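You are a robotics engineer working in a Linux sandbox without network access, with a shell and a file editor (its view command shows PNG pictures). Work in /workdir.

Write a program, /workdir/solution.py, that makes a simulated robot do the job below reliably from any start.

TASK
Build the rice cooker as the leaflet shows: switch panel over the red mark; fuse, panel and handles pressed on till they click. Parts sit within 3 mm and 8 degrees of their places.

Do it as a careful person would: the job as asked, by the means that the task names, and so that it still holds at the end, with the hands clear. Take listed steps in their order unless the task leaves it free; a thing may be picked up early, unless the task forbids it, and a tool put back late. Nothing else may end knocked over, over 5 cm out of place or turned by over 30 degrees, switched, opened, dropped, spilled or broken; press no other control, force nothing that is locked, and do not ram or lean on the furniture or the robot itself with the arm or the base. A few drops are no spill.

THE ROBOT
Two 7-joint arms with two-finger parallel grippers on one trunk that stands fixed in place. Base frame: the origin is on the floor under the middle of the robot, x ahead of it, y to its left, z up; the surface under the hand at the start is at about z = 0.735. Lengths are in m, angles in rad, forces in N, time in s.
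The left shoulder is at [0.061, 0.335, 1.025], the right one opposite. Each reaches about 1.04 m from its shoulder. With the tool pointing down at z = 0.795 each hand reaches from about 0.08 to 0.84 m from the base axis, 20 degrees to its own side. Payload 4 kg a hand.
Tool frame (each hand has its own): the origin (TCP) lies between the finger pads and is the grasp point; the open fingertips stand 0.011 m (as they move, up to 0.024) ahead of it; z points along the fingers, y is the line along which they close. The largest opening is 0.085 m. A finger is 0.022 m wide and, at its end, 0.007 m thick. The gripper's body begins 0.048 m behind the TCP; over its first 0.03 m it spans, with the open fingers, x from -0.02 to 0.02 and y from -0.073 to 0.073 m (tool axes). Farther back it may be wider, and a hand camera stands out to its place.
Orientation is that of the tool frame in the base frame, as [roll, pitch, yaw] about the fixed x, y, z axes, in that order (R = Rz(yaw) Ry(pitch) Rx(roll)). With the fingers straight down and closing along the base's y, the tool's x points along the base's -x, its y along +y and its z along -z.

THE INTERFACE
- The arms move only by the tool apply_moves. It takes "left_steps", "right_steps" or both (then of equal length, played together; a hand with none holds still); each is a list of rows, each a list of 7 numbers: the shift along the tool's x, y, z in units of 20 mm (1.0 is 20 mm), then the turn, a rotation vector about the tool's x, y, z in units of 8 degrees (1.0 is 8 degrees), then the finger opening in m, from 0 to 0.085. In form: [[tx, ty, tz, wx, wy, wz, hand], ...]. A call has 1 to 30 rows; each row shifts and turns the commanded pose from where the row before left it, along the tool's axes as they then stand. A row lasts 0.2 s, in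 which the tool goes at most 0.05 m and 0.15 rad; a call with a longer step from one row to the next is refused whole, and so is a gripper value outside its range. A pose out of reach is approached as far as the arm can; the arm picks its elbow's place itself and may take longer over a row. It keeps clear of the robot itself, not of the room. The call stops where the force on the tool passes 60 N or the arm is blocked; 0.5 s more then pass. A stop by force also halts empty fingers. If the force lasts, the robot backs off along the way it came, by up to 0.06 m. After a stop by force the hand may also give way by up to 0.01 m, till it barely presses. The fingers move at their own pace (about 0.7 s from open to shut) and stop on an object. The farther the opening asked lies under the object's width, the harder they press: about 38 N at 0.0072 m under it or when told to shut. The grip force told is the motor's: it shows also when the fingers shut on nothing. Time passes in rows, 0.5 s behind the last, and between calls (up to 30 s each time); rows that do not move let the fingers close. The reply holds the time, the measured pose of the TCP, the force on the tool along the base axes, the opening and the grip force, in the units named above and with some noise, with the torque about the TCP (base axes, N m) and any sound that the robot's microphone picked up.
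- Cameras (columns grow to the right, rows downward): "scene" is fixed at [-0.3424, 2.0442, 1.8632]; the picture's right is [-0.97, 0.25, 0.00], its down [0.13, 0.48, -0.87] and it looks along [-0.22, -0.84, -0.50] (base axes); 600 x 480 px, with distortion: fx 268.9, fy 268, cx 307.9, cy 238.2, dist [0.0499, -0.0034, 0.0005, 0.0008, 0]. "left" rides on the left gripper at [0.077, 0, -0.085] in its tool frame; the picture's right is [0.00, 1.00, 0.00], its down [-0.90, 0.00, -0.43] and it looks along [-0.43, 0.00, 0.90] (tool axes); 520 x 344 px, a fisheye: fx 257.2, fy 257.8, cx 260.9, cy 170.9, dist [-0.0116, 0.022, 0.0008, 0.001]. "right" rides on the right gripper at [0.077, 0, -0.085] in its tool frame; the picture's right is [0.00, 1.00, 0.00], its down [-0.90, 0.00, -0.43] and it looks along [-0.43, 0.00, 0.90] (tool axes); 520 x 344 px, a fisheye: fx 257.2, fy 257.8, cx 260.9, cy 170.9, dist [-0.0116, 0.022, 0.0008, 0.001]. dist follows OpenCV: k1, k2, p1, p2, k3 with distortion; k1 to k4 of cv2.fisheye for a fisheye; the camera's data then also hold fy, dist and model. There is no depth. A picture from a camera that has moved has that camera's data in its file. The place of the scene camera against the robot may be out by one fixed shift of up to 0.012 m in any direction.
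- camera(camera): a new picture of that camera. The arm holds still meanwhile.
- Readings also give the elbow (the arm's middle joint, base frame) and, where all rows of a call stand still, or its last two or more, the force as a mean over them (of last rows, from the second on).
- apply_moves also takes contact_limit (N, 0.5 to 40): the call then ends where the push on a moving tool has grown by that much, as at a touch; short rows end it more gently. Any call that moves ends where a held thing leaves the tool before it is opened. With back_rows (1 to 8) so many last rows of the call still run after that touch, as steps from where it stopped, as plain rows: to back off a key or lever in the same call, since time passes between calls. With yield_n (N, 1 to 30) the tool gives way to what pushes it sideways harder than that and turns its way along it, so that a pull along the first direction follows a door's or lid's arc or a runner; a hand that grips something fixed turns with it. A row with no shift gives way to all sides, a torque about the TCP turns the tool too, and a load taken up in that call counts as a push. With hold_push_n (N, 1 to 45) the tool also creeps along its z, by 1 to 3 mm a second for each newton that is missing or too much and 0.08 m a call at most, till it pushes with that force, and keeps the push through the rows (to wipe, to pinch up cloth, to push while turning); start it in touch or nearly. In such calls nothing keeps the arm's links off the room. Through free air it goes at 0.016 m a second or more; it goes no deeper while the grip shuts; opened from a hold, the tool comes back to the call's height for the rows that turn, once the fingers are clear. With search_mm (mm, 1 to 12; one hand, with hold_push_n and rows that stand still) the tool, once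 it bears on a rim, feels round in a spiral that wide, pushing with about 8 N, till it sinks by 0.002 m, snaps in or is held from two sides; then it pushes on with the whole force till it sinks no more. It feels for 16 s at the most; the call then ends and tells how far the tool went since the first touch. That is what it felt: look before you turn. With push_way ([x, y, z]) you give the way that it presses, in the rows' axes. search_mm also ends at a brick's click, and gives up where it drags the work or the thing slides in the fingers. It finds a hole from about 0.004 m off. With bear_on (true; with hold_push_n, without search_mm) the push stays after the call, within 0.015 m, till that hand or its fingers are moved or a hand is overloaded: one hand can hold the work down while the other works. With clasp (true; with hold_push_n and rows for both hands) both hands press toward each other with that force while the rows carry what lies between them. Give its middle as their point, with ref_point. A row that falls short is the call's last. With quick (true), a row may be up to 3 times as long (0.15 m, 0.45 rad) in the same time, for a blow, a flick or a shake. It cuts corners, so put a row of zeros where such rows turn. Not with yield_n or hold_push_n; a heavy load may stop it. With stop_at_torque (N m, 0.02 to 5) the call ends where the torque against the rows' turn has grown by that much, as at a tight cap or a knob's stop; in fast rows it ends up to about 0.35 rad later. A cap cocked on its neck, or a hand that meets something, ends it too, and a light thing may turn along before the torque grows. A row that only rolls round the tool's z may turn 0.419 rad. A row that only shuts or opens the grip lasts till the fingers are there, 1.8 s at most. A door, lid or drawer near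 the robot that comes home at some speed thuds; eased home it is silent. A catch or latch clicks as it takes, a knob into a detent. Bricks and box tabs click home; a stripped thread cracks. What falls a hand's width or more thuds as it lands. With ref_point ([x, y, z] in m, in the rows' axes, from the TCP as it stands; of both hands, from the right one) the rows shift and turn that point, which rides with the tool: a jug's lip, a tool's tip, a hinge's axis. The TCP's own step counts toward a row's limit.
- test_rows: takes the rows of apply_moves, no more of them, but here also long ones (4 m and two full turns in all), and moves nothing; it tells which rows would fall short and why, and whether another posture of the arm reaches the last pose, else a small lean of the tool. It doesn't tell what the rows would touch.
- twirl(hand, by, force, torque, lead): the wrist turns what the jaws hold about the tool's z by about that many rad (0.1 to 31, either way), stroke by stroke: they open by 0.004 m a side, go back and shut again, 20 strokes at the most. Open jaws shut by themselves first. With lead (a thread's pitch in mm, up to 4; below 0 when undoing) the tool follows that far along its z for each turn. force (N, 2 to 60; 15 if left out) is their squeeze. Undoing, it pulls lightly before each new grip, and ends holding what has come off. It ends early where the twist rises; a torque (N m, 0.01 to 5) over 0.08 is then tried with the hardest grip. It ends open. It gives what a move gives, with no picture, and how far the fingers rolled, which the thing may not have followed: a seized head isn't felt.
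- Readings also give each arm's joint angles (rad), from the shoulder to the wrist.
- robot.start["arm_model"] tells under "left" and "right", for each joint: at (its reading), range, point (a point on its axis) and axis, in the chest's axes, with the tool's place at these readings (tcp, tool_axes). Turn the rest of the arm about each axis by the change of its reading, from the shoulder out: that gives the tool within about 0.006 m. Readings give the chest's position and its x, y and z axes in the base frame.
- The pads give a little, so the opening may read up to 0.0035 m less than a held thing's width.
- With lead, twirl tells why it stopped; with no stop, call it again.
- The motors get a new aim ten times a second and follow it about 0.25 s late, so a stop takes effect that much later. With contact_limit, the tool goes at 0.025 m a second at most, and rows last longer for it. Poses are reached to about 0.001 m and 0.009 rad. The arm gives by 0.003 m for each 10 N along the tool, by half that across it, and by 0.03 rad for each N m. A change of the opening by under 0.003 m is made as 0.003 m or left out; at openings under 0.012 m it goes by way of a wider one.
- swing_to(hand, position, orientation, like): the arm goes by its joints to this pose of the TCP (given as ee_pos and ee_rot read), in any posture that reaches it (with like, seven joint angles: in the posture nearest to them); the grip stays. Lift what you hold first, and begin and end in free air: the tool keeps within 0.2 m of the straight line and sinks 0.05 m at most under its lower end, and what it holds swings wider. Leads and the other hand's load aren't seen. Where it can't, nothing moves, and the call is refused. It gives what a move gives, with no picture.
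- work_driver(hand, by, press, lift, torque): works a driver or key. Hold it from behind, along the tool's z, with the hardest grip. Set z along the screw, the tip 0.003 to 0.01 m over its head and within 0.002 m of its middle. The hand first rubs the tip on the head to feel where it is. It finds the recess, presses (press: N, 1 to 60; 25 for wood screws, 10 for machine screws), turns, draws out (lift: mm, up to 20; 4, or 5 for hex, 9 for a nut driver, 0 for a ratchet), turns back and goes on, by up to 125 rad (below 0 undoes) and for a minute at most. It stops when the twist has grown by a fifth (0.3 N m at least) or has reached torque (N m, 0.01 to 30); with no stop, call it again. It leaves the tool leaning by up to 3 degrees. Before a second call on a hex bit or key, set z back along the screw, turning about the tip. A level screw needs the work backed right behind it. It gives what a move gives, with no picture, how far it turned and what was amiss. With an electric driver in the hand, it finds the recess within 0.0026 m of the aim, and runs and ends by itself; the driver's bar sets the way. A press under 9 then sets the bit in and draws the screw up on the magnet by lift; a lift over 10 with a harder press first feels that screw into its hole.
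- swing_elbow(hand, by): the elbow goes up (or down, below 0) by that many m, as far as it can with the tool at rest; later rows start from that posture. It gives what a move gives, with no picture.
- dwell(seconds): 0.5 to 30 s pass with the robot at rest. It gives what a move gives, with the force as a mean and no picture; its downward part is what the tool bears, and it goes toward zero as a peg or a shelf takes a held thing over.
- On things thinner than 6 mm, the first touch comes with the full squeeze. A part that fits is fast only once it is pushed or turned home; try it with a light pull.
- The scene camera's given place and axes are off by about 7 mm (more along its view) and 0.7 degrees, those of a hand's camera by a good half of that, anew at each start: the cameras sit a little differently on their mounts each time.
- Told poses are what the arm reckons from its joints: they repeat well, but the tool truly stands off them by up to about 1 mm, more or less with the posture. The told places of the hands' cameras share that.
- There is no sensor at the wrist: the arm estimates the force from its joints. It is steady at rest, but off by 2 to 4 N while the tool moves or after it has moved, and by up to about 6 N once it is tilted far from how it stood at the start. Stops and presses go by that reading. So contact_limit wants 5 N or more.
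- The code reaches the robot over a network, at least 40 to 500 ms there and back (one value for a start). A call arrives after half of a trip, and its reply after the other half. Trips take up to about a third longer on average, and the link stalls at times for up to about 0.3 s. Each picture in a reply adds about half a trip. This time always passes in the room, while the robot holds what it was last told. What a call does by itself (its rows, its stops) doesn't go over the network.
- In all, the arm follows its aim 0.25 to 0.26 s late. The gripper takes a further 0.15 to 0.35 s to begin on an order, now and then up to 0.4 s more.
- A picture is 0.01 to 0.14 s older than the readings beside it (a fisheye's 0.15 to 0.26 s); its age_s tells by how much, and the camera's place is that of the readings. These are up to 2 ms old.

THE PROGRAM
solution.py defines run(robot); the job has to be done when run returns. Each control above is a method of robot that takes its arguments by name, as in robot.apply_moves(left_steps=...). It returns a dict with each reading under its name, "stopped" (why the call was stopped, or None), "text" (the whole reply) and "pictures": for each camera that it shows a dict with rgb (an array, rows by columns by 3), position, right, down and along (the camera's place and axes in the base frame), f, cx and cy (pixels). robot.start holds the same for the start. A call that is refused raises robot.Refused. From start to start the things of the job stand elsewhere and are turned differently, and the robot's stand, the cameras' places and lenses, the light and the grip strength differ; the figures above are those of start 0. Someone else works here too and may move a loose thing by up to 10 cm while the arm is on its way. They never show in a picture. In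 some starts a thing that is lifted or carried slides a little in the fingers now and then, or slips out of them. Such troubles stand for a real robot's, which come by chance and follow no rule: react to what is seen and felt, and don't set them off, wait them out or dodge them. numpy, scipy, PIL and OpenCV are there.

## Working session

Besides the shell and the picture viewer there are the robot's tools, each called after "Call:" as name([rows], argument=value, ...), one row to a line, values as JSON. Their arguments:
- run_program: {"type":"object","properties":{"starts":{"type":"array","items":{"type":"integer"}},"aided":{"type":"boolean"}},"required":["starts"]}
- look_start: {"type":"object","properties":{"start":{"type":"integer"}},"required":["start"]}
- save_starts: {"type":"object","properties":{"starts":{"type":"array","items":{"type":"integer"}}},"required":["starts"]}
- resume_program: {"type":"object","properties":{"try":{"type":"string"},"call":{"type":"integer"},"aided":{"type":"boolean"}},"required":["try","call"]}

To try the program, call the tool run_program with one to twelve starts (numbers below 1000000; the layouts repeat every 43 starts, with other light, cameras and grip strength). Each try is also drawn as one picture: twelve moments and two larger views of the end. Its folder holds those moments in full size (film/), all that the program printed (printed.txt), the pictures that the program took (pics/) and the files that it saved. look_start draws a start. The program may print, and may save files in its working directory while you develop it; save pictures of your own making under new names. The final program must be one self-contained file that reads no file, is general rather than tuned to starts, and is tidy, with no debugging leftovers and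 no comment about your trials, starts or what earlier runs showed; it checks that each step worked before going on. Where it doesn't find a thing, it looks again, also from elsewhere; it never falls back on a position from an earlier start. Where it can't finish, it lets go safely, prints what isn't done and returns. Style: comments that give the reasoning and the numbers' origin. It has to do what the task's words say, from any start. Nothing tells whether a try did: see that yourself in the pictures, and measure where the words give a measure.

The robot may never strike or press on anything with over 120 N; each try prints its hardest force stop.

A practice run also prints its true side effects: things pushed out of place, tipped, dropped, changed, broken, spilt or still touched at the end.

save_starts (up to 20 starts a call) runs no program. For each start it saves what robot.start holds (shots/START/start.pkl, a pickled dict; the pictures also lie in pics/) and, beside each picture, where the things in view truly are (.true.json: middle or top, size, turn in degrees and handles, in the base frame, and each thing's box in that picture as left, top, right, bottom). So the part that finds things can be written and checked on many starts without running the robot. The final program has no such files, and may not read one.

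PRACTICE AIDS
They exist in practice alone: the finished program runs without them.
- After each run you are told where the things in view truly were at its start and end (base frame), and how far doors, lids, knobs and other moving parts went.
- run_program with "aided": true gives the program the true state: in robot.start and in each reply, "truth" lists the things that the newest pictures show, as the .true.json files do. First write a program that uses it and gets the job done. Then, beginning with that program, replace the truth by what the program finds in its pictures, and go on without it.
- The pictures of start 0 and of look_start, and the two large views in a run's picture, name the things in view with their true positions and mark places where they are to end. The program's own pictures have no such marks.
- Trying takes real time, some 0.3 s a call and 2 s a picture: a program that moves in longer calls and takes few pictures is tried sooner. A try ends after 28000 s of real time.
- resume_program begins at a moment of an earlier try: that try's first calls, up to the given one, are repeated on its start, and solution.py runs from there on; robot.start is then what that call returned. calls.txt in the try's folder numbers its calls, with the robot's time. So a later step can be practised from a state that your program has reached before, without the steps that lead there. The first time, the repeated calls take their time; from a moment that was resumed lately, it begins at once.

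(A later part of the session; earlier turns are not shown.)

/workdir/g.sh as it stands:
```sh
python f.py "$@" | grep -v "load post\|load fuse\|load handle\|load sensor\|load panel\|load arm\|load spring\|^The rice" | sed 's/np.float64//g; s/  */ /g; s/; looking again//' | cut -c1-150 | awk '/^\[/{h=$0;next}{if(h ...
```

```bash
cd /workdir && sh g.sh 25:89 25:87 25:90 2>&1 | cut -c1-220 | head -150
```

```text
===== 025_start89
[20] t=43 ceramic post SEAT right w15 [ 480. -181. 746.] h90 l0 -> [647. -87. 743.] h83 l0
PLAN {'lid': '0.67', 'inner pot': '0.57', 'switch arm': '0.38'}
[100] t=201 thermal fuse down right w16 [ 730. -109. 741.] h136 l7 -> [426. -4. 741.] h136 l7
the fingers did not close on the thermal fuse
 still thermal fuse [ 0.01 381. ]
 search thermal fuse [(0.7, 768, -27, 741, 90), (0.65, 767, -28, 743, 0), (0.63, 337, 56, 741, 90), (0.56, 339, 58, 743, 0)]
 found thermal fuse 0.70 [768. -27. 741.] [0. 1. 0.]
[194] t=373 switch arm SEAT left w9 [ 383. -103. 739.] h28 l0 -> [605. -81. 743.] h-7 l0
DROP switch arm 0.38 [ 429. -100. 790.]
the switch arm has slipped out of the fingers
 search switch arm [(0.8, 433, -102, 739, 0), (0.45, 380, -128, 739, 0), (0.43, 529, -443, 739, 0), (0.43, 365, -127, 739, 0)]
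 found switch arm 0.80 [ 433. -102. 739.] [0. 0. 1.]
[288] t=558 heating plate SEAT right w52 [342. 118. 744.] h-69 l0 -> [606. -81. 755.] h-37 l0
 [301] apply_moves stopped in row 1 (right hand): the held thing left the tool; the commanded pose is now the measured one {'open': (0.0848, 0.0416)}
the heating plate has slipped out of the fingers
 [302] apply_moves stopped in row 1 (right hand): the held thing left the tool; the commanded pose is now the measured one {'open': (0.0848, 0.0448)}
the right hand was stopped in row 1 (right hand): the held thing left the tool; the commanded pose is now the measured one
 search heating plate [(0.84, 330, 107, 744, 0), (0.3, 609, -78, 764, 0)]
 found heating plate 0.84 [330. 107. 744.] [0. 0. 1.]
[493] t=904 switch panel SEAT right w46 [ 659. -203. 763.] h90 l14 -> [514. -73. 759.] h-6 l14
 [523] host shell 0.74/94 d[ 4.2 -1. 0. ] r[ 0. 0. -0.6] | t-e [-0.3 0.6 2. ] tilt 1
 lower 24.4 True
 [529] host shell 0.77/64 d[ 5.9 -1. 0. ] r[ 0. 0. -0.4] | t-e [0.8 0.6 0. ] tilt 0
 slide 5
 lower 15.2 True
 lower 17.2 True
 trial [ 0. -0.9]
 push 27 False
 push 32 False
 push 38 False
the switch panel does not click
 [571] still shell 0.65/1577 d[12.5 -1. 0. ] r[ 0. 0. -0.3] | t-e [ 0.3 -0.5 0. ] tilt 0
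 still switch panel [ 0.32 466. ]
 search switch panel [(0.83, 654, -197, 743, 90), (0.46, 646, -183, 763, 0), (0.4, 647, -178, 758, 90), (0.4, 543, -75, 787, 0)]
 found switch panel 0.83 [ 654. -197. 743.] [0. 1. 0.]
no grip brings the switch panel to its seat
no grip brings the switch panel to its seat
no grip brings the switch panel to its seat
Not mounted: switch panel, inner pot, lid
===== 025_start87
[21] t=39 ceramic post SEAT right w15 [690. -45. 746.] h90 l0 -> [ 594. -120. 743.] h91 l0
PLAN {'side handle': '0.8', 'switch arm': '0.89', 'sensor spring': '0.81'}
[102] t=184 thermal fuse down right w26 [ 743. -122. 741.] h126 l55 -> [380. -5. 735.] h120 l35
 [127] loose fuse 0.57/81 d[-0. 2.4 0. ] r[ 0. 0. -6.8] | t-e [ 0. -1.4 0. ] tilt 0
[128] t=225 thermal fuse SEAT right w12 [380. -3. 743.] h-157 l0 -> [ 633. -140. 743.] h-179 l0
 [135] loose fuse 0.90/82 d[-0.2 -0.9 0. ] r[0. 0. 5.9] | t-e [ 0.2 -0.5 0. ] tilt 0
 lower 3.9 True
[152] t=264 switch arm SEAT right w9 [571. 89. 739.] h36 l0 -> [ 595. -162. 743.] h91 l0
DROP switch arm 0.89 [ 575. -140. 790.]
the switch arm has slipped out of the fingers
 search switch arm [(0.47, 594, -216, 747, 0), (0.38, 445, 140, 758, 0), (0.38, 461, 151, 758, 0), (0.35, 430, 131, 739, 0)]
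 search switch arm [(0.38, 543, -135, 747, 0), (0.37, 586, -200, 747, 0), (0.32, 445, 141, 758, 0), (0.3, 426, 129, 739, 0)]
the switch arm is not in sight
 search switch arm [(0.39, 467, 159, 758, 0), (0.39, 516, -442, 739, 0), (0.39, 354, 161, 739, 0), (0.37, 415, 198, 758, 0)]
 search switch arm [(0.37, 587, -200, 747, 0), (0.36, 411, 197, 758, 0), (0.34, 353, 162, 739, 0), (0.31, 431, 130, 739, 0)]
the switch arm is not in sight
 search switch arm [(0.42, 351, 164, 739, 0), (0.4, 430, 130, 739, 0), (0.38, 589, -199, 747, 0), (0.37, 546, -439, 739, 0)]
 search switch arm [(0.38, 428, 136, 758, 0), (0.37, 411, 197, 758, 0), (0.3, 430, 130, 739, 0), (0.3, 587, -199, 747, 0)]
the switch arm is not in sight
Not mounted: switch arm, sensor spring, heating plate, pot sensor, shell, side handle, side handle, switch panel, inner pot, lid
===== 025_start90
[23] t=43 ceramic post SEAT right w15 [603. -6. 746.] h90 l0 -> [ 700. -147. 743.] h84 l0
PLAN {'switch panel': '0.98', 'inner pot': '0.43', 'sensor spring': '1.06'}
[130] t=231 thermal fuse down left w26 [411. -0. 741.] h-143 l55 -> [410. 0. 735.] h-150 l35
 [155] loose fuse 0.71/78 d[-2.5 -0.4 0. ] r[0. 0. 5.7] | t-e [1.5 0.4 0. ] tilt 0
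[157] t=279 thermal fuse SEAT right w12 [407. -0. 743.] h126 l0 -> [ 678. -182. 743.] h84 l0
 [165] loose fuse 1.00/82 d[2.1 0.6 0. ] r[ 0. 0. -6.6] | t-e [-0.6 -0.2 0. ] tilt 0
 lower 5.4 True
 slide 0
 lower 5.4 True
 lower 5.4 True
 lower 5.9 True
 trial [0. 0.9]
[225] t=398 sensor spring SEAT right w16 [ 791. -131. 741.] h-0 l14 -> [ 660. -143. 751.] h-6 l14
DROP sensor spring 1.06 [ 659. -143. 786.]
the sensor spring has slipped out of the fingers
 search shell [(0.54, 759, 80, 785, 0)]
 search sensor spring [(0.7, 660, -142, 757, 0), (0.26, 607, -517, 743, 90), (0.19, 478, -470, 743, 90), (0.1, 476, -261, 743, 90)]
 found sensor spring 0.70 [ 660. -142. 757.] [0. 0. 1.]
 search shell [(0.71, 759, 80, 785, 0)]
 found shell 0.71 [759. 80. 785.] [0. 0. 1.]
[327] t=577 pot sensor SEAT right w25 [ 811. -294. 743.] h-150 l14 -> [ 659. -142. 768.] h-157 l14
 faces False z agree 1.0 y agree 1.0
[512] t=864 switch panel SEAT left w46 [411. -1. 763.] h149 l7 -> [ 567. -135. 759.] h-5 l7
 [524] host shell 0.90/117 d[-0.9 2.8 0. ] r[ 0. 0. -0.1] | t-e [ 1.6 -0.1 0. ] tilt 0
DROP switch panel 0.98 [ 566. -132. 861.]
the switch panel has slipped out of the fingers
 search switch panel [(0.33, 566, -134, 787, 0), (0.27, 552, -146, 743, 90), (0.26, 563, -138, 797, 90), (0.24, 550, -132, 763, 0)]
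 search switch panel [(0.35, 567, -133, 787, 0), (0.35, 567, -138, 797, 90), (0.32, 549, -133, 763, 0), (0.32, 568, -132, 802, 0)]
the switch panel is not in sight
 search switch panel [(0.33, 541, -135, 763, 0), (0.28, 569, -135, 787, 0), (0.27, 549, -141, 743, 90), (0.25, 529, -139, 758, 90)]
 search switch panel [(0.87, 547, -132, 788, 46), (0.37, 569, -134, 787, 0), (0.33, 529, -134, 763, 0), (0.33, 550, -120, 758, 90)]
 found switch panel 0.87 [ 547. -132. 788.] [ 0. -1. 1.]
 faces False z agree 1.0 y agree -1.0
no grip brings the switch panel to its seat
no grip brings the switch panel to its seat
Not mounted: switch panel, inner pot, lid
```

```bash
cd /workdir && sh g.sh 25:96 25:99 25:101 2>&1 | cut -c1-220 | head -150
```

```text
===== 025_start96
[23] t=44 ceramic post SEAT right w15 [ 744. -113. 746.] h30 l7 -> [ 654. -103. 743.] h27 l7
PLAN {'heating plate': '0.77', 'sensor spring': '0.61', 'shell': '0.71'}
 [41] host base 0.68/252 d[ 0.5 -2.6 0. ] r[ 0. 0. -0.] | t-e [-0.6 0.1 0. ] tilt 0
 lower 8.9 True
 slide 0
 trial [0. 0.]
[136] t=236 thermal fuse down right w26 [360. -4. 741.] h130 l45 -> [360. -5. 735.] h120 l45
 [143] loose fuse 0.63/81 d[-0.5 1. 0. ] r[-0. -0. 7.4] | t-e [ 1.1 -0.8 0. ] tilt 90
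[159] t=271 thermal fuse SEAT right w12 [359. -5. 743.] h30 l0 -> [ 633. -143. 743.] h87 l0
 lower 5.2 True
 slide 0
 trial [0. 0.]
[193] t=335 switch arm SEAT left w9 [ 352. -118. 739.] h-162 l0 -> [ 613. -104. 743.] h-3 l0
 lower 16.5 True
 slide 0
 trial [0. 0.]
[224] t=386 sensor spring SEAT right w16 [ 583. -221. 741.] h90 l0 -> [ 614. -102. 751.] h87 l0
DROP sensor spring 0.61 [ 605. -142. 793.]
the sensor spring has slipped out of the fingers
 search sensor spring [(0.53, 602, -146, 749, 0), (0.34, 601, -146, 751, 90), (0.18, 384, -432, 743, 90), (0.17, 426, -408, 743, 90)]
 [284] still base 0.60/3220 d[0.2 2.7 0. ] r[ 0. 0. -0.1] | t-e [-0.4 -3. 0. ] tilt 0
 search sensor spring [(0.55, 603, -144, 749, 0), (0.37, 602, -144, 751, 90), (0.33, 822, -388, 743, 90), (0.33, 821, -363, 743, 90)]
 found sensor spring 0.55 [ 603. -144. 749.] [0. 0. 1.]
[284] t=489 sensor spring SEAT right w16 [ 603. -144. 749.] h150 l0 -> [ 613. -101. 751.] h147 l0
 [302] host base 0.68/461 d[-0.1 -2.6 0. ] r[0. 0. 0.3] | t-e [-0.2 -0.4 0. ] tilt 0
 lower 10.7 True
 slide 0
 lower 10.6 True
 lower 10.7 True
 lower 10.8 True
 lower 10.7 True
 lower 10.7 True
 lower 10.5 True
 lower 10.7 True
 lower 10.7 True
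 lower 10.5 True
 slide 0
 lower 10.7 True
 lower 10.6 True
 lower 10.7 True
 lower 10.6 True
 lower 10.8 True
 lower 10.6 True
 lower 10.6 True
 lower 10.8 True
 lower 10.6 True
 lower 10.6 True
 lower 10.8 True
 lower 10.5 True
 lower 10.8 True
 lower 10.6 True
the sensor spring does not go into its seat
 search sensor spring [(0.58, 601, -147, 749, 0), (0.47, 601, -147, 751, 90), (0.1, 428, -203, 743, 90), (0.0, 610, -99, 757, 0)]
 search sensor spring [(0.59, 602, -147, 749, 0), (0.45, 600, -148, 751, 90), (0.16, 414, -421, 743, 90), (0.14, 428, -414, 743, 90)]
 found sensor spring 0.59 [ 602. -147. 749.] [0. 0. 1.]
[426] t=740 sensor spring SEAT left w16 [ 602. -147. 749.] h135 l14 -> [ 613. -103. 751.] h132 l14
 [442] host base 0.86/449 d[1.3 3.1 0. ] r[ 0. 0. -0.] | t-e [-0.5 -2.3 0. ] tilt 0
 lower 10.5 True
 slide 0
 lower 10.5 True
 lower 10.6 True
 lower 10.6 True
 lower 10.7 True
 lower 10.6 True
 lower 10.6 True
 lower 10.7 True
 lower 10.5 True
 lower 10.6 True
 slide 0
 lower 10.5 True
 lower 10.7 True
 lower 10.7 True
 lower 10.5 True
 lower 10.5 True
 lower 10.5 True
 lower 10.5 True
 lower 10.5 True
 lower 10.6 True
 lower 10.6 True
 lower 10.6 True
 lower 10.6 True
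 lower 10.7 True
 lower 10.8 True
the sensor spring does not go into its seat
 still sensor spring [ 0.43 197. ]
 search sensor spring [(0.49, 603, -143, 749, 0), (0.39, 603, -142, 751, 90), (0.28, 448, -467, 743, 90), (0.28, 461, -467, 743, 90)]
 search sensor spring [(0.57, 603, -143, 749, 0), (0.43, 603, -143, 751, 90), (0.26, 484, -467, 743, 90), (0.23, 556, -467, 743, 90)]
 found sensor spring 0.43 [ 603. -143. 751.] [0. 1. 0.]
[569] t=989 sensor spring down right w16 [ 603. -143. 751.] h138 l45 -> [380. -5. 747.] h150 l45
 [576] loose spring 0.42/40 d[-0.9 -1.6 0. ] r[ 0. -0. 8.9] | t-e [ 1.7 -0.4 0. ] tilt 90
 [592] loose spring 0.03/39 d[-16.5 13.9 0. ] r[0. 0. 0.] | t-e [ 241.5 -154.9 10. ] tilt 90
the sensor spring is not where it was
Not mounted: sensor spring, heating plate, pot sensor, shell, side handle, side handle, switch panel, inner pot, lid
===== 025_start99
[22] t=47 ceramic post SEAT right w15 [607. 7. 746.] h90 l0 -> [ 695. -104. 743.] h90 l0
PLAN {'thermal fuse': '0.83', 'switch panel': '0.97', 'shell': '0.38'}
[157] t=321 thermal fuse down left w26 [410. 116. 741.] h-160 l40 -> [410. 115. 735.] h-120 l50
 [166] loose fuse 0.72/81 d[1.9 0.3 0. ] r[ 0. -0. -4.5] | t-e [-2.1 -1.5 0. ] tilt 90
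[183] t=371 thermal fuse SEAT right w12 [411. 116. 743.] h150 l0 -> [ 675. -143. 743.] h90 l0
DROP thermal fuse 0.83 [ 645. -114. 794.]
the thermal fuse has slipped out of the fingers
 search thermal fuse [(0.9, 610, -130, 751, 0), (0.64, 611, -132, 749, 90), (0.57, 674, -142, 751, 0), (0.48, 606, -131, 756, 90)]
 found thermal fuse 0.90 [ 610. -130. 751.] [0. 0. 1.]
no grip brings the thermal fuse to its seat
no grip brings the thermal fuse to its seat
no grip brings the thermal fuse to its seat
Not mounted: thermal fuse, switch arm, sensor spring, heating plate, pot sensor, shell, side handle, side handle, switch panel, inner pot, lid
===== 025_start101
[22] t=47 ceramic post SEAT right w15 [450. 10. 746.] h90 l0 -> [ 664. -103. 743.] h91 l0
PLAN {'sensor spring': '0.94', 'shell': '0.55', 'switch arm': '0.58'}
[72] t=151 ceramic post SEAT left w15 [544. 219. 746.] h-75 l7 -> [ 602. -141. 743.] h-59 l7
 lower 7.5 True
 slide 1
 lower 7.4 True
 lower 9.6 True
 trial [ 0. -0.9]
[140] t=253 thermal fuse SEAT right w12 [402. 9. 743.] h149 l0 -> [ 646. -142. 743.] h91 l0
 lower 5.5 True
 slide 0
 trial [0. 0.]
[175] t=315 switch arm SEAT right w9 [ 486. -226. 739.] h86 l0 -> [ 622. -105. 743.] h1 l0
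DROP switch arm 0.58 [ 534. -195. 790.]
the switch arm has slipped out of the fingers
 search switch arm [(0.51, 533, -207, 739, 0), (0.46, 502, -151, 739, 0), (0.42, 492, -136, 739, 0), (0.35, 509, 158, 758, 0)]
 search switch arm [(0.47, 533, -207, 739, 0), (0.42, 492, -137, 739, 0), (0.4, 505, -149, 739, 0), (0.37, 450, 188, 758, 0)]
 found switch arm 0.47 [ 533. -207. 739.] [0. 0. 1.]
[233] t=415 switch arm SEAT right w9 [ 533. -207. 739.] h-60 l0 -> [ 622. -104. 743.] h1 l0
 check arm 0.32/87 (3)
 [240] loose arm 0.28/79 d[-0.9 13.4 0. ] r[0. 0. 7.6] | t-e [-0.9 -4.9 4. ] tilt 90
the switch arm is not where it was
 still switch arm [ 0.45 435. ]
 search switch arm [(0.82, 521, -204, 744, 92), (0.42, 445, 122, 758, 0), (0.41, 490, -135, 739, 0), (0.4, 510, 160, 758, 0)]
 found switch arm 0.82 [ 521. -204. 744.] [ 1. 0. -0.]
 search sensor spring [(0.59, 757, -133, 741, 0), (0.28, 755, -134, 743, 90), (0.22, 428, -321, 743, 90), (0.2, 407, -387, 743, 90)]
 search switch arm [(0.77, 529, -200, 745, 92), (0.4, 491, -135, 739, 0), (0.37, 494, -153, 739, 0), (0.37, 758, -133, 739, 0)]
 found switch arm 0.77 [ 529. -200. 745.] [-1. 0. -0.]
 search sensor spring [(0.66, 757, -133, 741, 0), (0.26, 755, -133, 743, 90), (0.26, 407, -387, 743, 90), (0.2, 422, -362, 743, 90)]
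 found sensor spring 0.66 [ 757. -133. 741.] [0. 0. 1.]
no grip brings the switch arm to its seat
no grip brings the switch arm to its seat
Not mounted: switch arm, sensor spring, heating plate, pot sensor, shell, side handle, side handle, switch panel, inner pot, lid
```

```bash
cd /workdir && cat src/p5_job.py
```

```text
# ---------------------------------------------------------------- the job

class Step:
    """A part's seat in the frame of its host, from how far above it is lined up, and how far it
    has to slide down by itself because the fingers cannot follow (all in mm)."""

    def __init__(self, kind, host, x=0, y=0, z=0, degrees=0, hover=28, drop=0, clicks=False):
        self.kind, self.host, self.clicks = kind, host, clicks
        self.seat = frame(np.array([x, y, z]) * MM, turn(degrees * DEG * Z))
        self.hover, self.drop = hover * MM, drop * MM


# The order of the leaflet.
STEPS = [
    *[Step(POST, BASE, *pin, 8) for pin in PIN_CIRCLE],
    Step(FUSE, BASE, *SOCKET, 8, clicks=True),
    Step(LEVER, BASE, z=8, hover=32),
    Step(SPRING, BASE, z=16),
    Step(PLATE, BASE, z=19.7),
    Step(SENSOR, BASE, z=28, drop=5),
    Step(SHELL, BASE, z=16, hover=40),
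    *[Step(HANDLE, SHELL, side * SIDE_BLADE, 0, SIDE_LEDGE + 2.3, 90, clicks=True) for side in (1, -1)],
    Step(PANEL, SHELL, 0, -FRONT_BLADE, FRONT_LEDGE + 2, hover=32, clicks=True),
    Step(POT, SHELL, z=23, hover=90, drop=6),
    Step(LID, SHELL, z=105, hover=45),
]

# Where the right hand looks from (x and y from the mat's middle in mm, heading in degrees);
# the left hand does so in mirror image. Every part shows in three or more pictures of a round.
LOOKOUTS = [[(-140, -195, 90), (10, 5, 90), (-70, -45, 180), (10, -175, 270)],
            [(-200, -100, 140), (-40, -230, 170), (70, -90, 225), (-150, -20, 250)]]
GIVE = 0.9 * MM                               # of the pads, while they press a part on something
HOME = 4.2 * MM     # the arm backs off a touch by up to 3 mm; the shallowest seat is 6 mm deep
# Where a part is tried if it stays on the rim of its seat: along the tool's x and y, nearest
# first, in three rounds. The seats have 0.5 mm of play or more, so a grid of 0.9 mm finds them.
GRID = sorted((0.9 * MM * np.array([x, y]) for x in range(-3, 4) for y in range(-2, 3) if x * x + 2 * y * y < 10),
              key=np.linalg.norm)
TRIALS = [GRID[:1], GRID[:9], GRID[9:]]
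# The task allows 3 mm. The errors of plate, shell, pot and lid add up, so each gets a quarter.
SEATED, CENTRED = 2.6 * MM, 0.75 * MM
NEAR = 9 * MM                                 # a part that is nearer to its seat may be in it
HOST_DOUBT = np.r_[2 * MM, 2 * MM, 0, 0, 0, 1 * DEG]      # of the pose of the base or the shell
TRIES = 7                                     # for each step


def nearest_seat(thing, step, host):
    """Of the poses in which the thing sits right, the one nearest to its own; in the host's frame."""
    return min((step.seat @ alike for alike in step.kind.alike),
               key=lambda seat: apart(host.pose @ seat, thing.pose)[1])


class Job:
    def __init__(self, robot):
        self.left, self.right = self.hands = [Hand(robot, side) for side in ("left", "right")]
        self.bench = Bench(self.hands)
        self.planner = Planner(self.bench)
        self.rounds = 0                                   # of pictures of the whole bench
        self.handled = set()                              # the kinds that a hand has had hold of

    def all(self, kind):
        return [thing for thing in self.bench.things if thing.kind is kind]

    def the(self, kind):
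        if not self.all(kind):
            raise Trouble(f"the {kind.name} is not in sight")
        return self.all(kind)[0]

    def around(self, thing):
        return self.bench.besides(thing) + self.bench.furniture

    def steps_left(self):
        return [step for step in STEPS if not any(thing.step is step for thing in self.bench.things)]

    # ------------------------------------------------------------ getting about

    def travel(self, hand, goal):
        # The hand never stands just where the plan had it, so the margins may have to shrink.
        # Near a joint's limit the robot can still help itself with its elbow.
        for spare, berth in ((SPARE, WIDE_BERTH), (0.05, 12 * MM), (-0.3, 6 * MM)):
            way = self.bench.way(hand, hand.aim, hand.angles, goal, max(hand.asked, hand.opening),
                                 hand.load, hand.hold, spare, berth)
            if way:
                break
        else:
            raise Trouble(f"the {hand.side} hand has no clear way")
        for leg in way[0]:
            hand.play(leg)

    def park(self, hand):
        if apart(hand.aim, self.bench.home(hand))[0] > 10 * MM:
            self.travel(hand, self.bench.home(hand))

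    def use(self, hand):
        """Only one hand is over the work at a time."""
        self.park(self.left if hand is self.right else self.right)

    def approach(self, hand, goal, opening):
        """Bring an empty hand down to the goal, after a look from above, and take a picture."""
        self.use(hand)
        hand.asked = opening
        self.travel(hand, hand.chain.drawn_in(raised(goal, max(BENCH_Z + OVER_ALL - goal[2, 3], 0))))
        self.check_loose_things(hand.look())
        self.travel(hand, goal)
        hand.play([hand.aim] * 2)
        return hand.look()

    # ------------------------------------------------------------ looking over the bench

    def find_bench(self):
        """The blue mat tells where the work lies; the hands rise until they see enough of it."""
        for _ in range(3):
            mat = find_mat([hand.shot for hand in self.hands])
            if mat is not None:
                return self.bench.furnish(mat)
            for hand in self.hands:
                hand.ease_to(hand.chain.drawn_in(raised(hand.aim, 60 * MM)))
                hand.look()
        raise Trouble("the work mat is not in sight")

    def look_around(self):
        shots = []
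        for hand, side in ((self.right, 1), (self.left, -1)):
            self.use(hand)
            hand.asked = OPEN
            for x, y, heading in LOOKOUTS[self.rounds % len(LOOKOUTS)]:
                hand.lift_elbow()
                self.travel(hand, hand.chain.drawn_in(self.bench.above(x, side * y, 240, side * heading)))
                shots.append(hand.look())
        self.rounds += 1
        return shots

    def take_stock(self):
        """Look over the whole bench: forget what is no longer in its place, find what is missing.
        While something stays missing, more pictures are taken from elsewhere."""
        bench = self.bench
        if not bench.furniture:
            self.find_bench()
        shots = [hand.look() if self.rounds else hand.shot for hand in self.hands]
        for enough in (CERTAIN, CONVINCING):
            shots += self.look_around()
            if not bench.things:
                pads = [find_pads(hand.eye, shots) for hand in self.hands]
                for kind in LARGE:
                    bench.things += candidates(kind, 1, bench.corners, BENCH_Z, shots, self.around(None))
                calibrate(bench.things, shots, bench.furniture, pads)
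                mat = find_mat(shots)
                bench.furnish(bench.mat if mat is None else mat)
            bench.things = [thing for thing in bench.things if self.still_there(thing, shots)]
            for kind in COUNTS:
                if len(self.all(kind)) < COUNTS[kind]:
                    self.search(kind, shots, enough)
            if len(bench.things) == sum(COUNTS.values()):
                return

    def still_there(self, thing, shots):
        """What is built so far stays in the model. Its outermost part tells where it stands."""
        shots, others = nearest(shots, thing, 5), self.around(thing)
        if not (thing.host or any(other.host is thing for other in others)):
            fit = settle(thing, shots, others, 3 * MM, 3 * DEG)
            print("   still", thing.kind.name, np.round(fit, 2))  #dev
            return fit.share > CERTAIN
        if thing.kind is (SHELL if any(shell.host for shell in self.all(SHELL)) else BASE):
            before, shifts = thing.pose, np.linspace(-36, 36, 41) * MM
            fit = refit(thing, shots, others, HOST_DOUBT, {0: shifts, 1: shifts, 5: np.arange(-18, 19, 3) * DEG})
            note("still", thing, fit, before, shots[0])  #dev
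            if thing.host:                                # it has taken the base along
                after, thing.pose = thing.pose, before
                thing.host.pose = after @ inverse(before) @ thing.host.pose
        return True

    def landings(self, kind, shots):
        """Where a part may have come to lie if it was dropped over the work."""
        step, others = self.steps_left()[0], self.around(None)
        for other in others:
            corners = [other.middle[:2] - 0.1, other.middle[:2] + 0.1]
            if kind in LARGE and kind is step.kind and other.kind is step.host:
                yield from candidates(kind, 2, corners, (other.pose @ step.seat)[2, 3], shots, [])
            elif kind not in LARGE and other.kind in FLOORS:
                yield from candidates(kind, 2, corners, other.pose[2, 3] + FLOORS[other.kind], shots, others)

    def search(self, kind, shots, enough):
        """Find the missing parts of this kind: those that fit best, if they fit well enough."""
        others, step, dropped = self.around(None), self.steps_left()[0], kind in self.handled
        count = COUNTS[kind] - len(self.all(kind)) + (1 if kind in LARGE else 7 if self.rounds > 1 else 2)
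        found = list(candidates(kind, count, self.bench.corners, BENCH_Z, shots, others))
        found += self.landings(kind, shots) if dropped else []
        seated = [Thing(kind, host.pose @ step.seat) for host in self.all(step.host)
                  if dropped and kind is step.kind]
        shares = {thing: fit_found(thing, shots, others, dropped) for thing in found + seated}
        print("  search", kind.name, [(round(float(shares[t]), 2), *np.round(t.middle / MM).astype(int).tolist(), round(np.arccos(np.clip(t.pose[2, 2], -1, 1)) / DEG)) for t in sorted(shares, key=shares.get)[:-5:-1]]) if self.rounds > 1 else 0  #dev
        for thing in sorted(shares, key=shares.get, reverse=True):
            # What lies in or on the work overlaps it in the model, so it needs the better proof.
            if any(collide(thing, other) for other in self.bench.things):
                proven = ((thing in seated or kind in LARGE) and shares[thing] > CERTAIN
                          and has_colour(thing, shots, others))
            else:
                proven = shares[thing] > (CERTAIN if thing in seated else enough)
            if proven and len(self.all(kind)) < COUNTS[kind]:
                self.bench.things.append(thing)
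                found_note(thing, shares[thing])  #dev

    def check_loose_things(self, shot):
        """Someone may have moved a part into the hand's way; it is then missing from its place."""
        seen = []  #dev
        for thing in self.bench.things:
            points = carry(thing.pose, thing.kind.core)
            if (thing.host is None and np.linalg.norm(thing.middle - shot.place) < 0.25 + 2 * thing.kind.reach
                    and shot.shows(points, self.around(thing)).mean() > (0.4 if thing.kind in LARGE else 0.9)):
                with supposing(thing, thing.pose):
                    fit = refine([thing], [shot], self.around(thing), ON_BENCH / 2)
                seen.append(f"{thing.kind.name.split()[-1]} {fit.share:.2f}/{fit.count}")  #dev
                if fit.count > 30 and fit.share < CONVINCING / 2:
                    raise Trouble(f"the {thing.kind.name} is not where it was")
        print("  check", ", ".join(x for x in seen if float(x.split()[1][:4]) < 0.6), f"({len(seen)})")  #dev

    # ------------------------------------------------------------ looking closely

    def look_at(self, thing, normal):
        """A picture of a small thing's face with this normal, as close and as square as can be;
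        or None. The hand stands beside the line of sight."""
        points = carry(thing.pose, thing.kind.skin)
        points = points[points @ normal > (points @ normal).max() - 2 * MM]
        views = [(unit(np.r_[polar(1, bearing), slope]), bearing * DEG, distance * MM + thing.kind.reach)
                 for bearing in range(0, 360, 20) for slope in (0.85, 1.4) for distance in (115, 145, 180, 230)]
        hands = sorted(self.hands, key=lambda hand: np.linalg.norm(hand.aim[:3, 3] - thing.middle))
        for out, bearing, distance in sorted(views, key=lambda view: -view[0] @ normal / view[2]):
            for hand, twist, lean in itertools.product(hands, (45, -45, 85, -85), (15, 0)):
                axes = tool_axes(bearing + twist * DEG, lean * DEG * unit(np.cross(Z, out)))
                tool = frame(thing.middle + distance * out - axes @ CAMERA, axes)
                if (out @ normal > 0.45 and hand.chain.leeway(tool) > 0
                        and hand.shot.imagined_at(tool, OPEN).shows(points, self.around(thing)).mean() > 0.95
                        and self.bench.gap(hand, [tool], hand_balls(OPEN)) > 10 * MM
                        and self.bench.way(hand, hand.aim, hand.angles, tool, OPEN)):
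                    return self.approach(hand, tool, OPEN)
        return None

    def look_down(self, thing, heading):
        """A picture from above with all of a large thing's rim in it; or None."""
        for hand, aside in itertools.product((self.right, self.left), (0, 30, -30, 60, -60)):
            axes = tool_axes((heading + aside) * DEG)
            tool = frame(carry(thing.pose, thing.kind.high * Z) + axes @ (-20 * MM, 0, -90 * MM), axes)
            if hand.chain.leeway(tool) > 0 and self.bench.way(hand, hand.aim, hand.angles, tool, OPEN):
                return self.approach(hand, tool, OPEN)
        return None

    def read_faces(self, thing):
        """Look at a block from the sides that may bear its marks until it is clear how it lies.
        If it stays unclear, the likelier pose stands, and it is read again after its next move."""
        normals = [side * thing.pose[:3, :3] @ mark.normal for mark in thing.kind.marks for side in (1, -1)]
        sightings = []
        for normal in sorted(normals, key=lambda normal: (abs(normal[2]) > 0.5, normal[0])):
            shot = None if thing.faces_known else self.look_at(thing, normal)
            if shot:
                self.locate(thing, shot)
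                sightings.append((shot, thing.middle))
                thing.faces_known = read_faces(thing, sightings, self.around(thing)) > 0.5
                print("  faces", thing.faces_known, faces_truth(thing))  #dev

    def locate(self, thing, shot):
        """Fit a loose thing to a close picture."""
        before, others = thing.pose, self.around(thing)
        fit = settle(thing, [shot], others, 8 * MM, 8 * DEG)
        if apart(thing.pose, before)[0] > 5 * MM:         # the best fit may lie farther on
            fit = settle(thing, [shot], others, 12 * MM, 20 * DEG)
        note("loose", thing, fit, before, shot)  #dev
        if fit.count < PLENTY / 2:                        # a neighbour hides it
< truncated lines 269-290 >
...ot in LARGE:
            note("load", thing, refine([thing], [shot], self.around(thing), np.r_[0, 0.7 * MM, 0, 0, 0, 0.7 * DEG], axes, reaches=(3, 2, 1.5)), before, shot, axes)  #dev
            thing.pose = before  #dev
            return
        spans = {2: np.arange(-2, 11) * MM, 4: np.arange(-9, 10, 3) * DEG,
                 5: [0] if thing.kind.round else np.arange(-10, 11, 2) * DEG}
        doubt = np.r_[1.5 * MM, 1 * MM, 1.5 * MM, 2 * DEG, 2 * DEG, 1 * DEG]
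        fit = refit(thing, [shot], self.around(thing), doubt, spans, axes)
        if fit.share < CERTAIN:                           # a wide swing about the fingertips
            thing.pose, swings = before, np.arange(-16, 17, 2) * DEG
            fit = refit(thing, [shot], self.around(thing), doubt, {2: spans[2], 3: swings, 4: swings[::2]},
                        axes, carry(shot.tool, tip_ahead(hand.width) * Z))
        note("load", thing, fit, before, shot, axes)  #dev
        if fit.share < CONVINCING:
            thing.pose = before
            raise Trouble(f"the {thing.kind.name} is not in the fingers as it was taken")
        hand.hold = inverse(shot.tool) @ thing.pose

    def slide(self, hand, shot):
        """How far the load seems to have slid down between the pads."""
        thing, held = hand.load, shot.tool @ hand.hold
        with supposing(thing, held):
            sweep(thing, [shot], self.around(thing), {2: np.arange(0, -thing.kind.bite - MM / 2, -MM)})
            print("  slide", round((held[2, 3] - thing.pose[2, 3]) / MM))  #dev
            return held[2, 3] - thing.pose[2, 3]

    def sits(self, thing, host, seat, shot):
        """Whether the picture shows the thing in its seat. Seen at a slant, a part that has stayed
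        too high seems shifted as well. The spring's coils never give a clean outline."""
        self.refit_host(host, shot)
        thing.pose = host.pose @ seat
        doubt = np.r_[2 * MM, 2 * MM, 0, 0, 0, 0 if thing.kind.round else 3 * DEG]
        shifts, swings = np.linspace(-6, 6, 11) * MM, np.linspace(-15, 15, 13) * DEG
        fit = refit(thing, [shot], self.around(thing), doubt,
                    {0: shifts, 1: shifts, 5: [0] if thing.kind.round else swings})
        note("seat", thing, fit, host.pose @ seat, shot)  #dev
        off, twist = apart(thing.pose, host.pose @ seat)
        return fit.share > (CONVINCING if thing.kind is SPRING else CERTAIN) and off < SEATED and twist < 5 * DEG

    # ------------------------------------------------------------ taking and giving

    def take(self, move):
        thing, hand, grip = move.thing, move.hand, move.grip
        self.locate(thing, self.approach(hand, raised(thing.pose @ grip.pose, HOVER), grip.opening))
        pick = thing.pose @ grip.pose
        if self.bench.gap(hand, [pick], hand_balls(grip.opening), thing) < -2 * MM:
            raise Trouble(f"the {thing.kind.name} lies too near its neighbour for this grip")
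        hand.ease_to(raised(pick, 30 * MM))
        hand.sink_to(pick[2, 3], 3 * MM)
        if hand.pose[2, 3] > pick[2, 3] + 3.5 * MM:       # nearer, they have only grazed the bench
            raise Trouble(f"the fingers met something over the {thing.kind.name}")
        self.handled.add(thing.kind)
        hand.grip(grip.width - 8 * MM)
        hand.width, hand.origin = grip.width, thing.pose
        if not hand.holds():
            raise Trouble(f"the fingers did not close on the {thing.kind.name}")
        hand.load, hand.hold = thing, inverse(hand.pose) @ raised(thing.pose, GIVE)
        hand.hold[1, 3] -= (hand.hold @ grip.pose)[1, 3]  # the fingers have centred it
        hand.ease_to(raised(pick, 20 * MM), 4 * MM)
        self.refit_load(hand, hand.look())

    def let_go(self, hand):
        thing, hand.load = hand.load, None
        hand.grip(hand.opening + thing.kind.release)
        closing = hand.aim[:3, 1]                         # the fingers rise along their pads
        hand.ease_to(frame(HOVER * unit(Z - closing * closing[2])) @ hand.aim)
        if self.bench.gap(hand, [hand.aim], hand_balls(OPEN), thing) > 5 * MM:
            hand.grip(OPEN)

    def lower(self, hand, goal):
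        """Lower the load slowly, so that the parts' chamfers have time to guide it.
        Returns how far it stays above the goal."""
        height = (goal @ inverse(hand.hold))[2, 3]
        hand.sink_to(height - GIVE, 1.1 * MM)
        print("  lower", round((hand.pose[2, 3] - height) / MM, 1), bool(hand.stopped))  #dev
        return hand.pose[2, 3] - height

    def set_down(self, hand, goal):
        thing = hand.load
        self.travel(hand, raised(goal @ inverse(hand.hold), HOVER))
        hand.play([hand.aim] * 2)
        self.refit_load(hand, hand.look())
        hand.ease_to(raised(goal @ inverse(hand.hold), 14 * MM))
        self.lower(hand, goal)
        self.let_go(hand)
        thing.pose = goal
        self.locate(thing, hand.look())

    def shift(self, move):
        tell(move, False)  #dev
        self.take(move)
        self.set_down(move.hand, move.goal)

    def insert(self, hand, step, host, seat):
        """Line the load up over its seat and lower it until it is home. The chamfers are too
        blunt to guide a gripped part, so where it stays on the rim it is lifted and tried aside."""
        def over_seat(height):
            return raised(host.pose @ seat @ inverse(hand.hold), step.drop + height)

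        self.travel(hand, over_seat(step.hover))
        hand.clicked = False
        for trials in TRIALS:
            hand.ease_to(over_seat(step.hover))
            shot = hand.look()
            self.refit_load(hand, shot)
            self.refit_host(host, shot)
            slide = 0 if trials is TRIALS[0] else self.slide(hand, shot)
            height = step.hover - 4 * MM
            for trial in trials:
                hand.ease_to(frame(hand.aim[:3, :2] @ trial * (1, 1, 0)) @ over_seat(height))
                left = self.lower(hand, raised(host.pose @ seat, step.drop))
                if left < HOME + slide or hand.clicked:
                    print("  trial", np.round(trial / MM, 1)) if trials is not TRIALS[0] else 0  #dev
                    return
                height = left + 3 * MM
                hand.ease_to(raised(hand.aim, 3 * MM), 3 * MM)
            hand.ease_to(raised(hand.aim, 7 * MM), 3 * MM)
        raise Trouble(f"the {step.kind.name} does not go into its seat")

    def press_home(self, hand):
        """Press ever harder until it clicks; such catches take up to 30 N."""
        for force in (14, 18, 22, 27, 32, 38):
            if not hand.clicked:
                hand.push(force)
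                print("  push", force, hand.clicked)  #dev
        if not hand.clicked:
            raise Trouble(f"the {hand.load.kind.name} does not click")

    def seat(self, move, step, host):
        tell(move, True)  #dev
        thing, hand = move.thing, move.hand
        seat = inverse(host.pose) @ raised(move.goal, -step.drop)
        if host.kind is SHELL:                            # once in the hand, the part hides its seat
            above = raised(move.goal @ move.grip.pose, HOVER)
            self.refit_host(host, self.approach(hand, above, move.grip.opening))
        self.take(move)
        self.insert(hand, step, host, seat)
        if step.clicks:
            self.press_home(hand)
        self.let_go(hand)
        thing.pose = host.pose @ seat
        if step.clicks:
            return True
        return self.sits(thing, host, seat, hand.look()) and step.kind not in (POT, LID)

    def shove(self, thing, way, length):
        """Push a seated thing this far with the side of the shut fingers."""
        def start():
            place = (radius - PAD - run_up) * way + (height + tip_ahead(0)) * Z
            return frame(thing.pose[:3, 3] + place, tool_axes(heading))

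        (radius, height), run_up, along = SHOVES[thing.kind], 6 * MM, np.arctan2(way[1], way[0])
        for heading, hand in itertools.product((along, along + np.pi), (self.right, self.left)):
            if self.planner.visit(hand, hand.aim, hand.angles, start(), HOVER, 0) is not None:
                self.refit_host(thing, self.approach(hand, raised(start(), HOVER), 0))
                hand.ease_to(raised(start(), HOVER))
                hand.sink_to(start()[2, 3], 3 * MM)
                if not hand.stopped:
                    hand.ease_to(frame((run_up + length) * way) @ start(), 1.5 * MM)
                    hand.ease_to(start())
                hand.ease_to(raised(start(), HOVER))
                return

    def offset(self, thing, guide):
        """The level way from the thing's axis to the guide's. It is taken from two opposite
        sides, so that the errors of the camera and of the model's heights cancel."""
        ways = []
        for heading in (90, -90):
            shot = self.look_down(thing, heading)
            if shot:
                self.refit_host(guide, shot)
                self.refit_host(thing, shot)
                ways.append((guide.pose - thing.pose)[:3, 3] * (1, 1, 0))
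        if not ways:
            raise Trouble(f"the {thing.kind.name} cannot be seen from above")
        print("  centre", thing.kind.name, *np.round(np.array(ways)[:, :2] / MM, 1), np.round(np.mean(ways, axis=0)[:2] / MM, 1))  #dev
        return np.mean(ways, axis=0)

    def centre(self, thing, guide):
        """Push a thing that has play in its seat onto the guide's axis. Returns how far it stays off."""
        off, lost = self.offset(thing, guide), 0.5 * MM   # so much of a push goes into the arm's give
        for _ in range(4):
            if np.linalg.norm(off) > CENTRED:
                way = unit(off)
                self.shove(thing, way, np.linalg.norm(off) + lost)
                off = self.offset(thing, guide)
                lost = np.clip(lost + 0.6 * off @ way, -MM, 2.5 * MM)
        return np.linalg.norm(off)

    # ------------------------------------------------------------ the steps

    def make_way_for_shell(self, seat):
        """The shell in its seat may bar the way to a handle or the panel: fetch those forward now."""
        for thing in self.all(HANDLE) + self.all(PANEL):
            self.read_faces(thing)
            for _ in range(3):
                with supposing(self.the(SHELL), seat):
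                    if self.planner.liftable(thing, ROOMY):
                        break
                move = next(self.planner.set_downs(thing, levelled(thing.pose)), None) or self.planner.clearing(thing)
                if move:
                    self.shift(move)

    def mount(self, step):
        host = self.the(step.host)
        if step.kind is SHELL:
            self.make_way_for_shell(host.pose @ step.seat)
        loose = [thing for thing in self.all(step.kind) if thing.host is None]
        if not loose:
            raise Trouble(f"the {step.kind.name} is not in sight")
        thing = min(loose, key=lambda thing: np.linalg.norm(thing.middle - carry(host.pose, step.seat[:3, 3])))
        if step.kind is POT and apart(thing.pose, host.pose @ step.seat)[0] > NEAR:
            snapshot(self, step)  #dev
            self.centre(host, self.the(PLATE))            # the pot will hide the plate
        for _ in range(8):
            snapshot(self, step)  #dev
            if self.advance(thing, step, host):
                thing.host, thing.step = host, step
                thing.pose = host.pose @ nearest_seat(thing, step, host)
                return
        raise Trouble(f"the {thing.kind.name} cannot be brought into position")

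    def advance(self, thing, step, host):
        """Do the next thing that brings a part to its seat. Returns whether it is there."""
        for hand in self.hands:
            hand.lift_elbow()
        self.read_faces(thing)
        seat = nearest_seat(thing, step, host)
        off, twist = apart(thing.pose, host.pose @ seat)
        if off < NEAR and twist < 8 * DEG and abs(thing.pose[2, 2]) > np.cos(3 * DEG) and not step.clicks:
            if step.kind in (POT, LID):
                return self.centre(thing, host) < 2 * CENTRED
            # A second opinion, from elsewhere.
            shot = self.look_down(thing, 90) if step.kind in LARGE else self.look_at(thing, Z)
            if shot and self.sits(thing, host, seat, shot):
                return True
        seats = [raised(host.pose @ step.seat @ alike, step.drop) for alike in step.kind.alike]
        move = self.planner.next_move(thing, seats, step.hover)
        if any(move.goal is seat for seat in seats):
            return self.seat(move, step, host)
        self.shift(move)
        return False

    def stand_clear(self, hand):
        """After a mishap: put back what the hand still holds, let go, and rise straight up."""
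        thing = hand.load
        if thing and hand.holds():
            put = hand.origin @ inverse(hand.hold)
            self.travel(hand, raised(put, HOVER))
            hand.sink_to(put[2, 3] - 3 * MM, 2 * MM)
            self.let_go(hand)
            thing.pose = hand.origin
        elif thing:
            self.bench.things.remove(thing)
            hand.load = None
        elif hand.opening > hand.asked + MM:              # the fingers are shut on something
            hand.grip(hand.opening + 6 * MM)
        if hand.aim[2, 3] < BENCH_Z + OVER_ALL:
            hand.ease_to(hand.chain.drawn_in(raised(hand.aim, HOVER)))

    def build(self, mishaps):
        """Work through the leaflet. After a mishap the bench is looked over anew."""
        troubles, sure = Counter(), bool(self.bench.things)
        while self.steps_left() and troubles[self.steps_left()[0]] < TRIES:
            step = self.steps_left()[0]
            try:
                if not sure:
                    for hand in self.hands:
                        self.stand_clear(hand)
                    self.take_stock()
                    sure = True
                else:
                    self.mount(step)
            except mishaps as mishap:
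                print(f"{mishap}; looking again")
                troubles[step] += 1
                sure = False

    def withdraw(self, mishaps):
        """Leave the work with empty hands, well clear of it."""
        for hand in self.hands:
            with suppress(*mishaps):
                self.stand_clear(hand)
            if hand.load:                                 # no way back: set it down right here
                with suppress(*mishaps):
                    hand.sink_to(BENCH_Z, 2 * MM)
                    self.let_go(hand)
        for hand in sorted(self.hands, key=lambda hand: -hand.aim[2, 3]) if self.bench.furniture else []:
            with suppress(*mishaps):
                self.park(hand)


def run(robot):
    job, mishaps = Job(robot), (Trouble, robot.Refused)
    job.build(mishaps)
    job.withdraw(mishaps)
    left = [step.kind.name for step in job.steps_left()]
    print("Not mounted: " + ", ".join(left) if left else "The rice cooker is built.")
```

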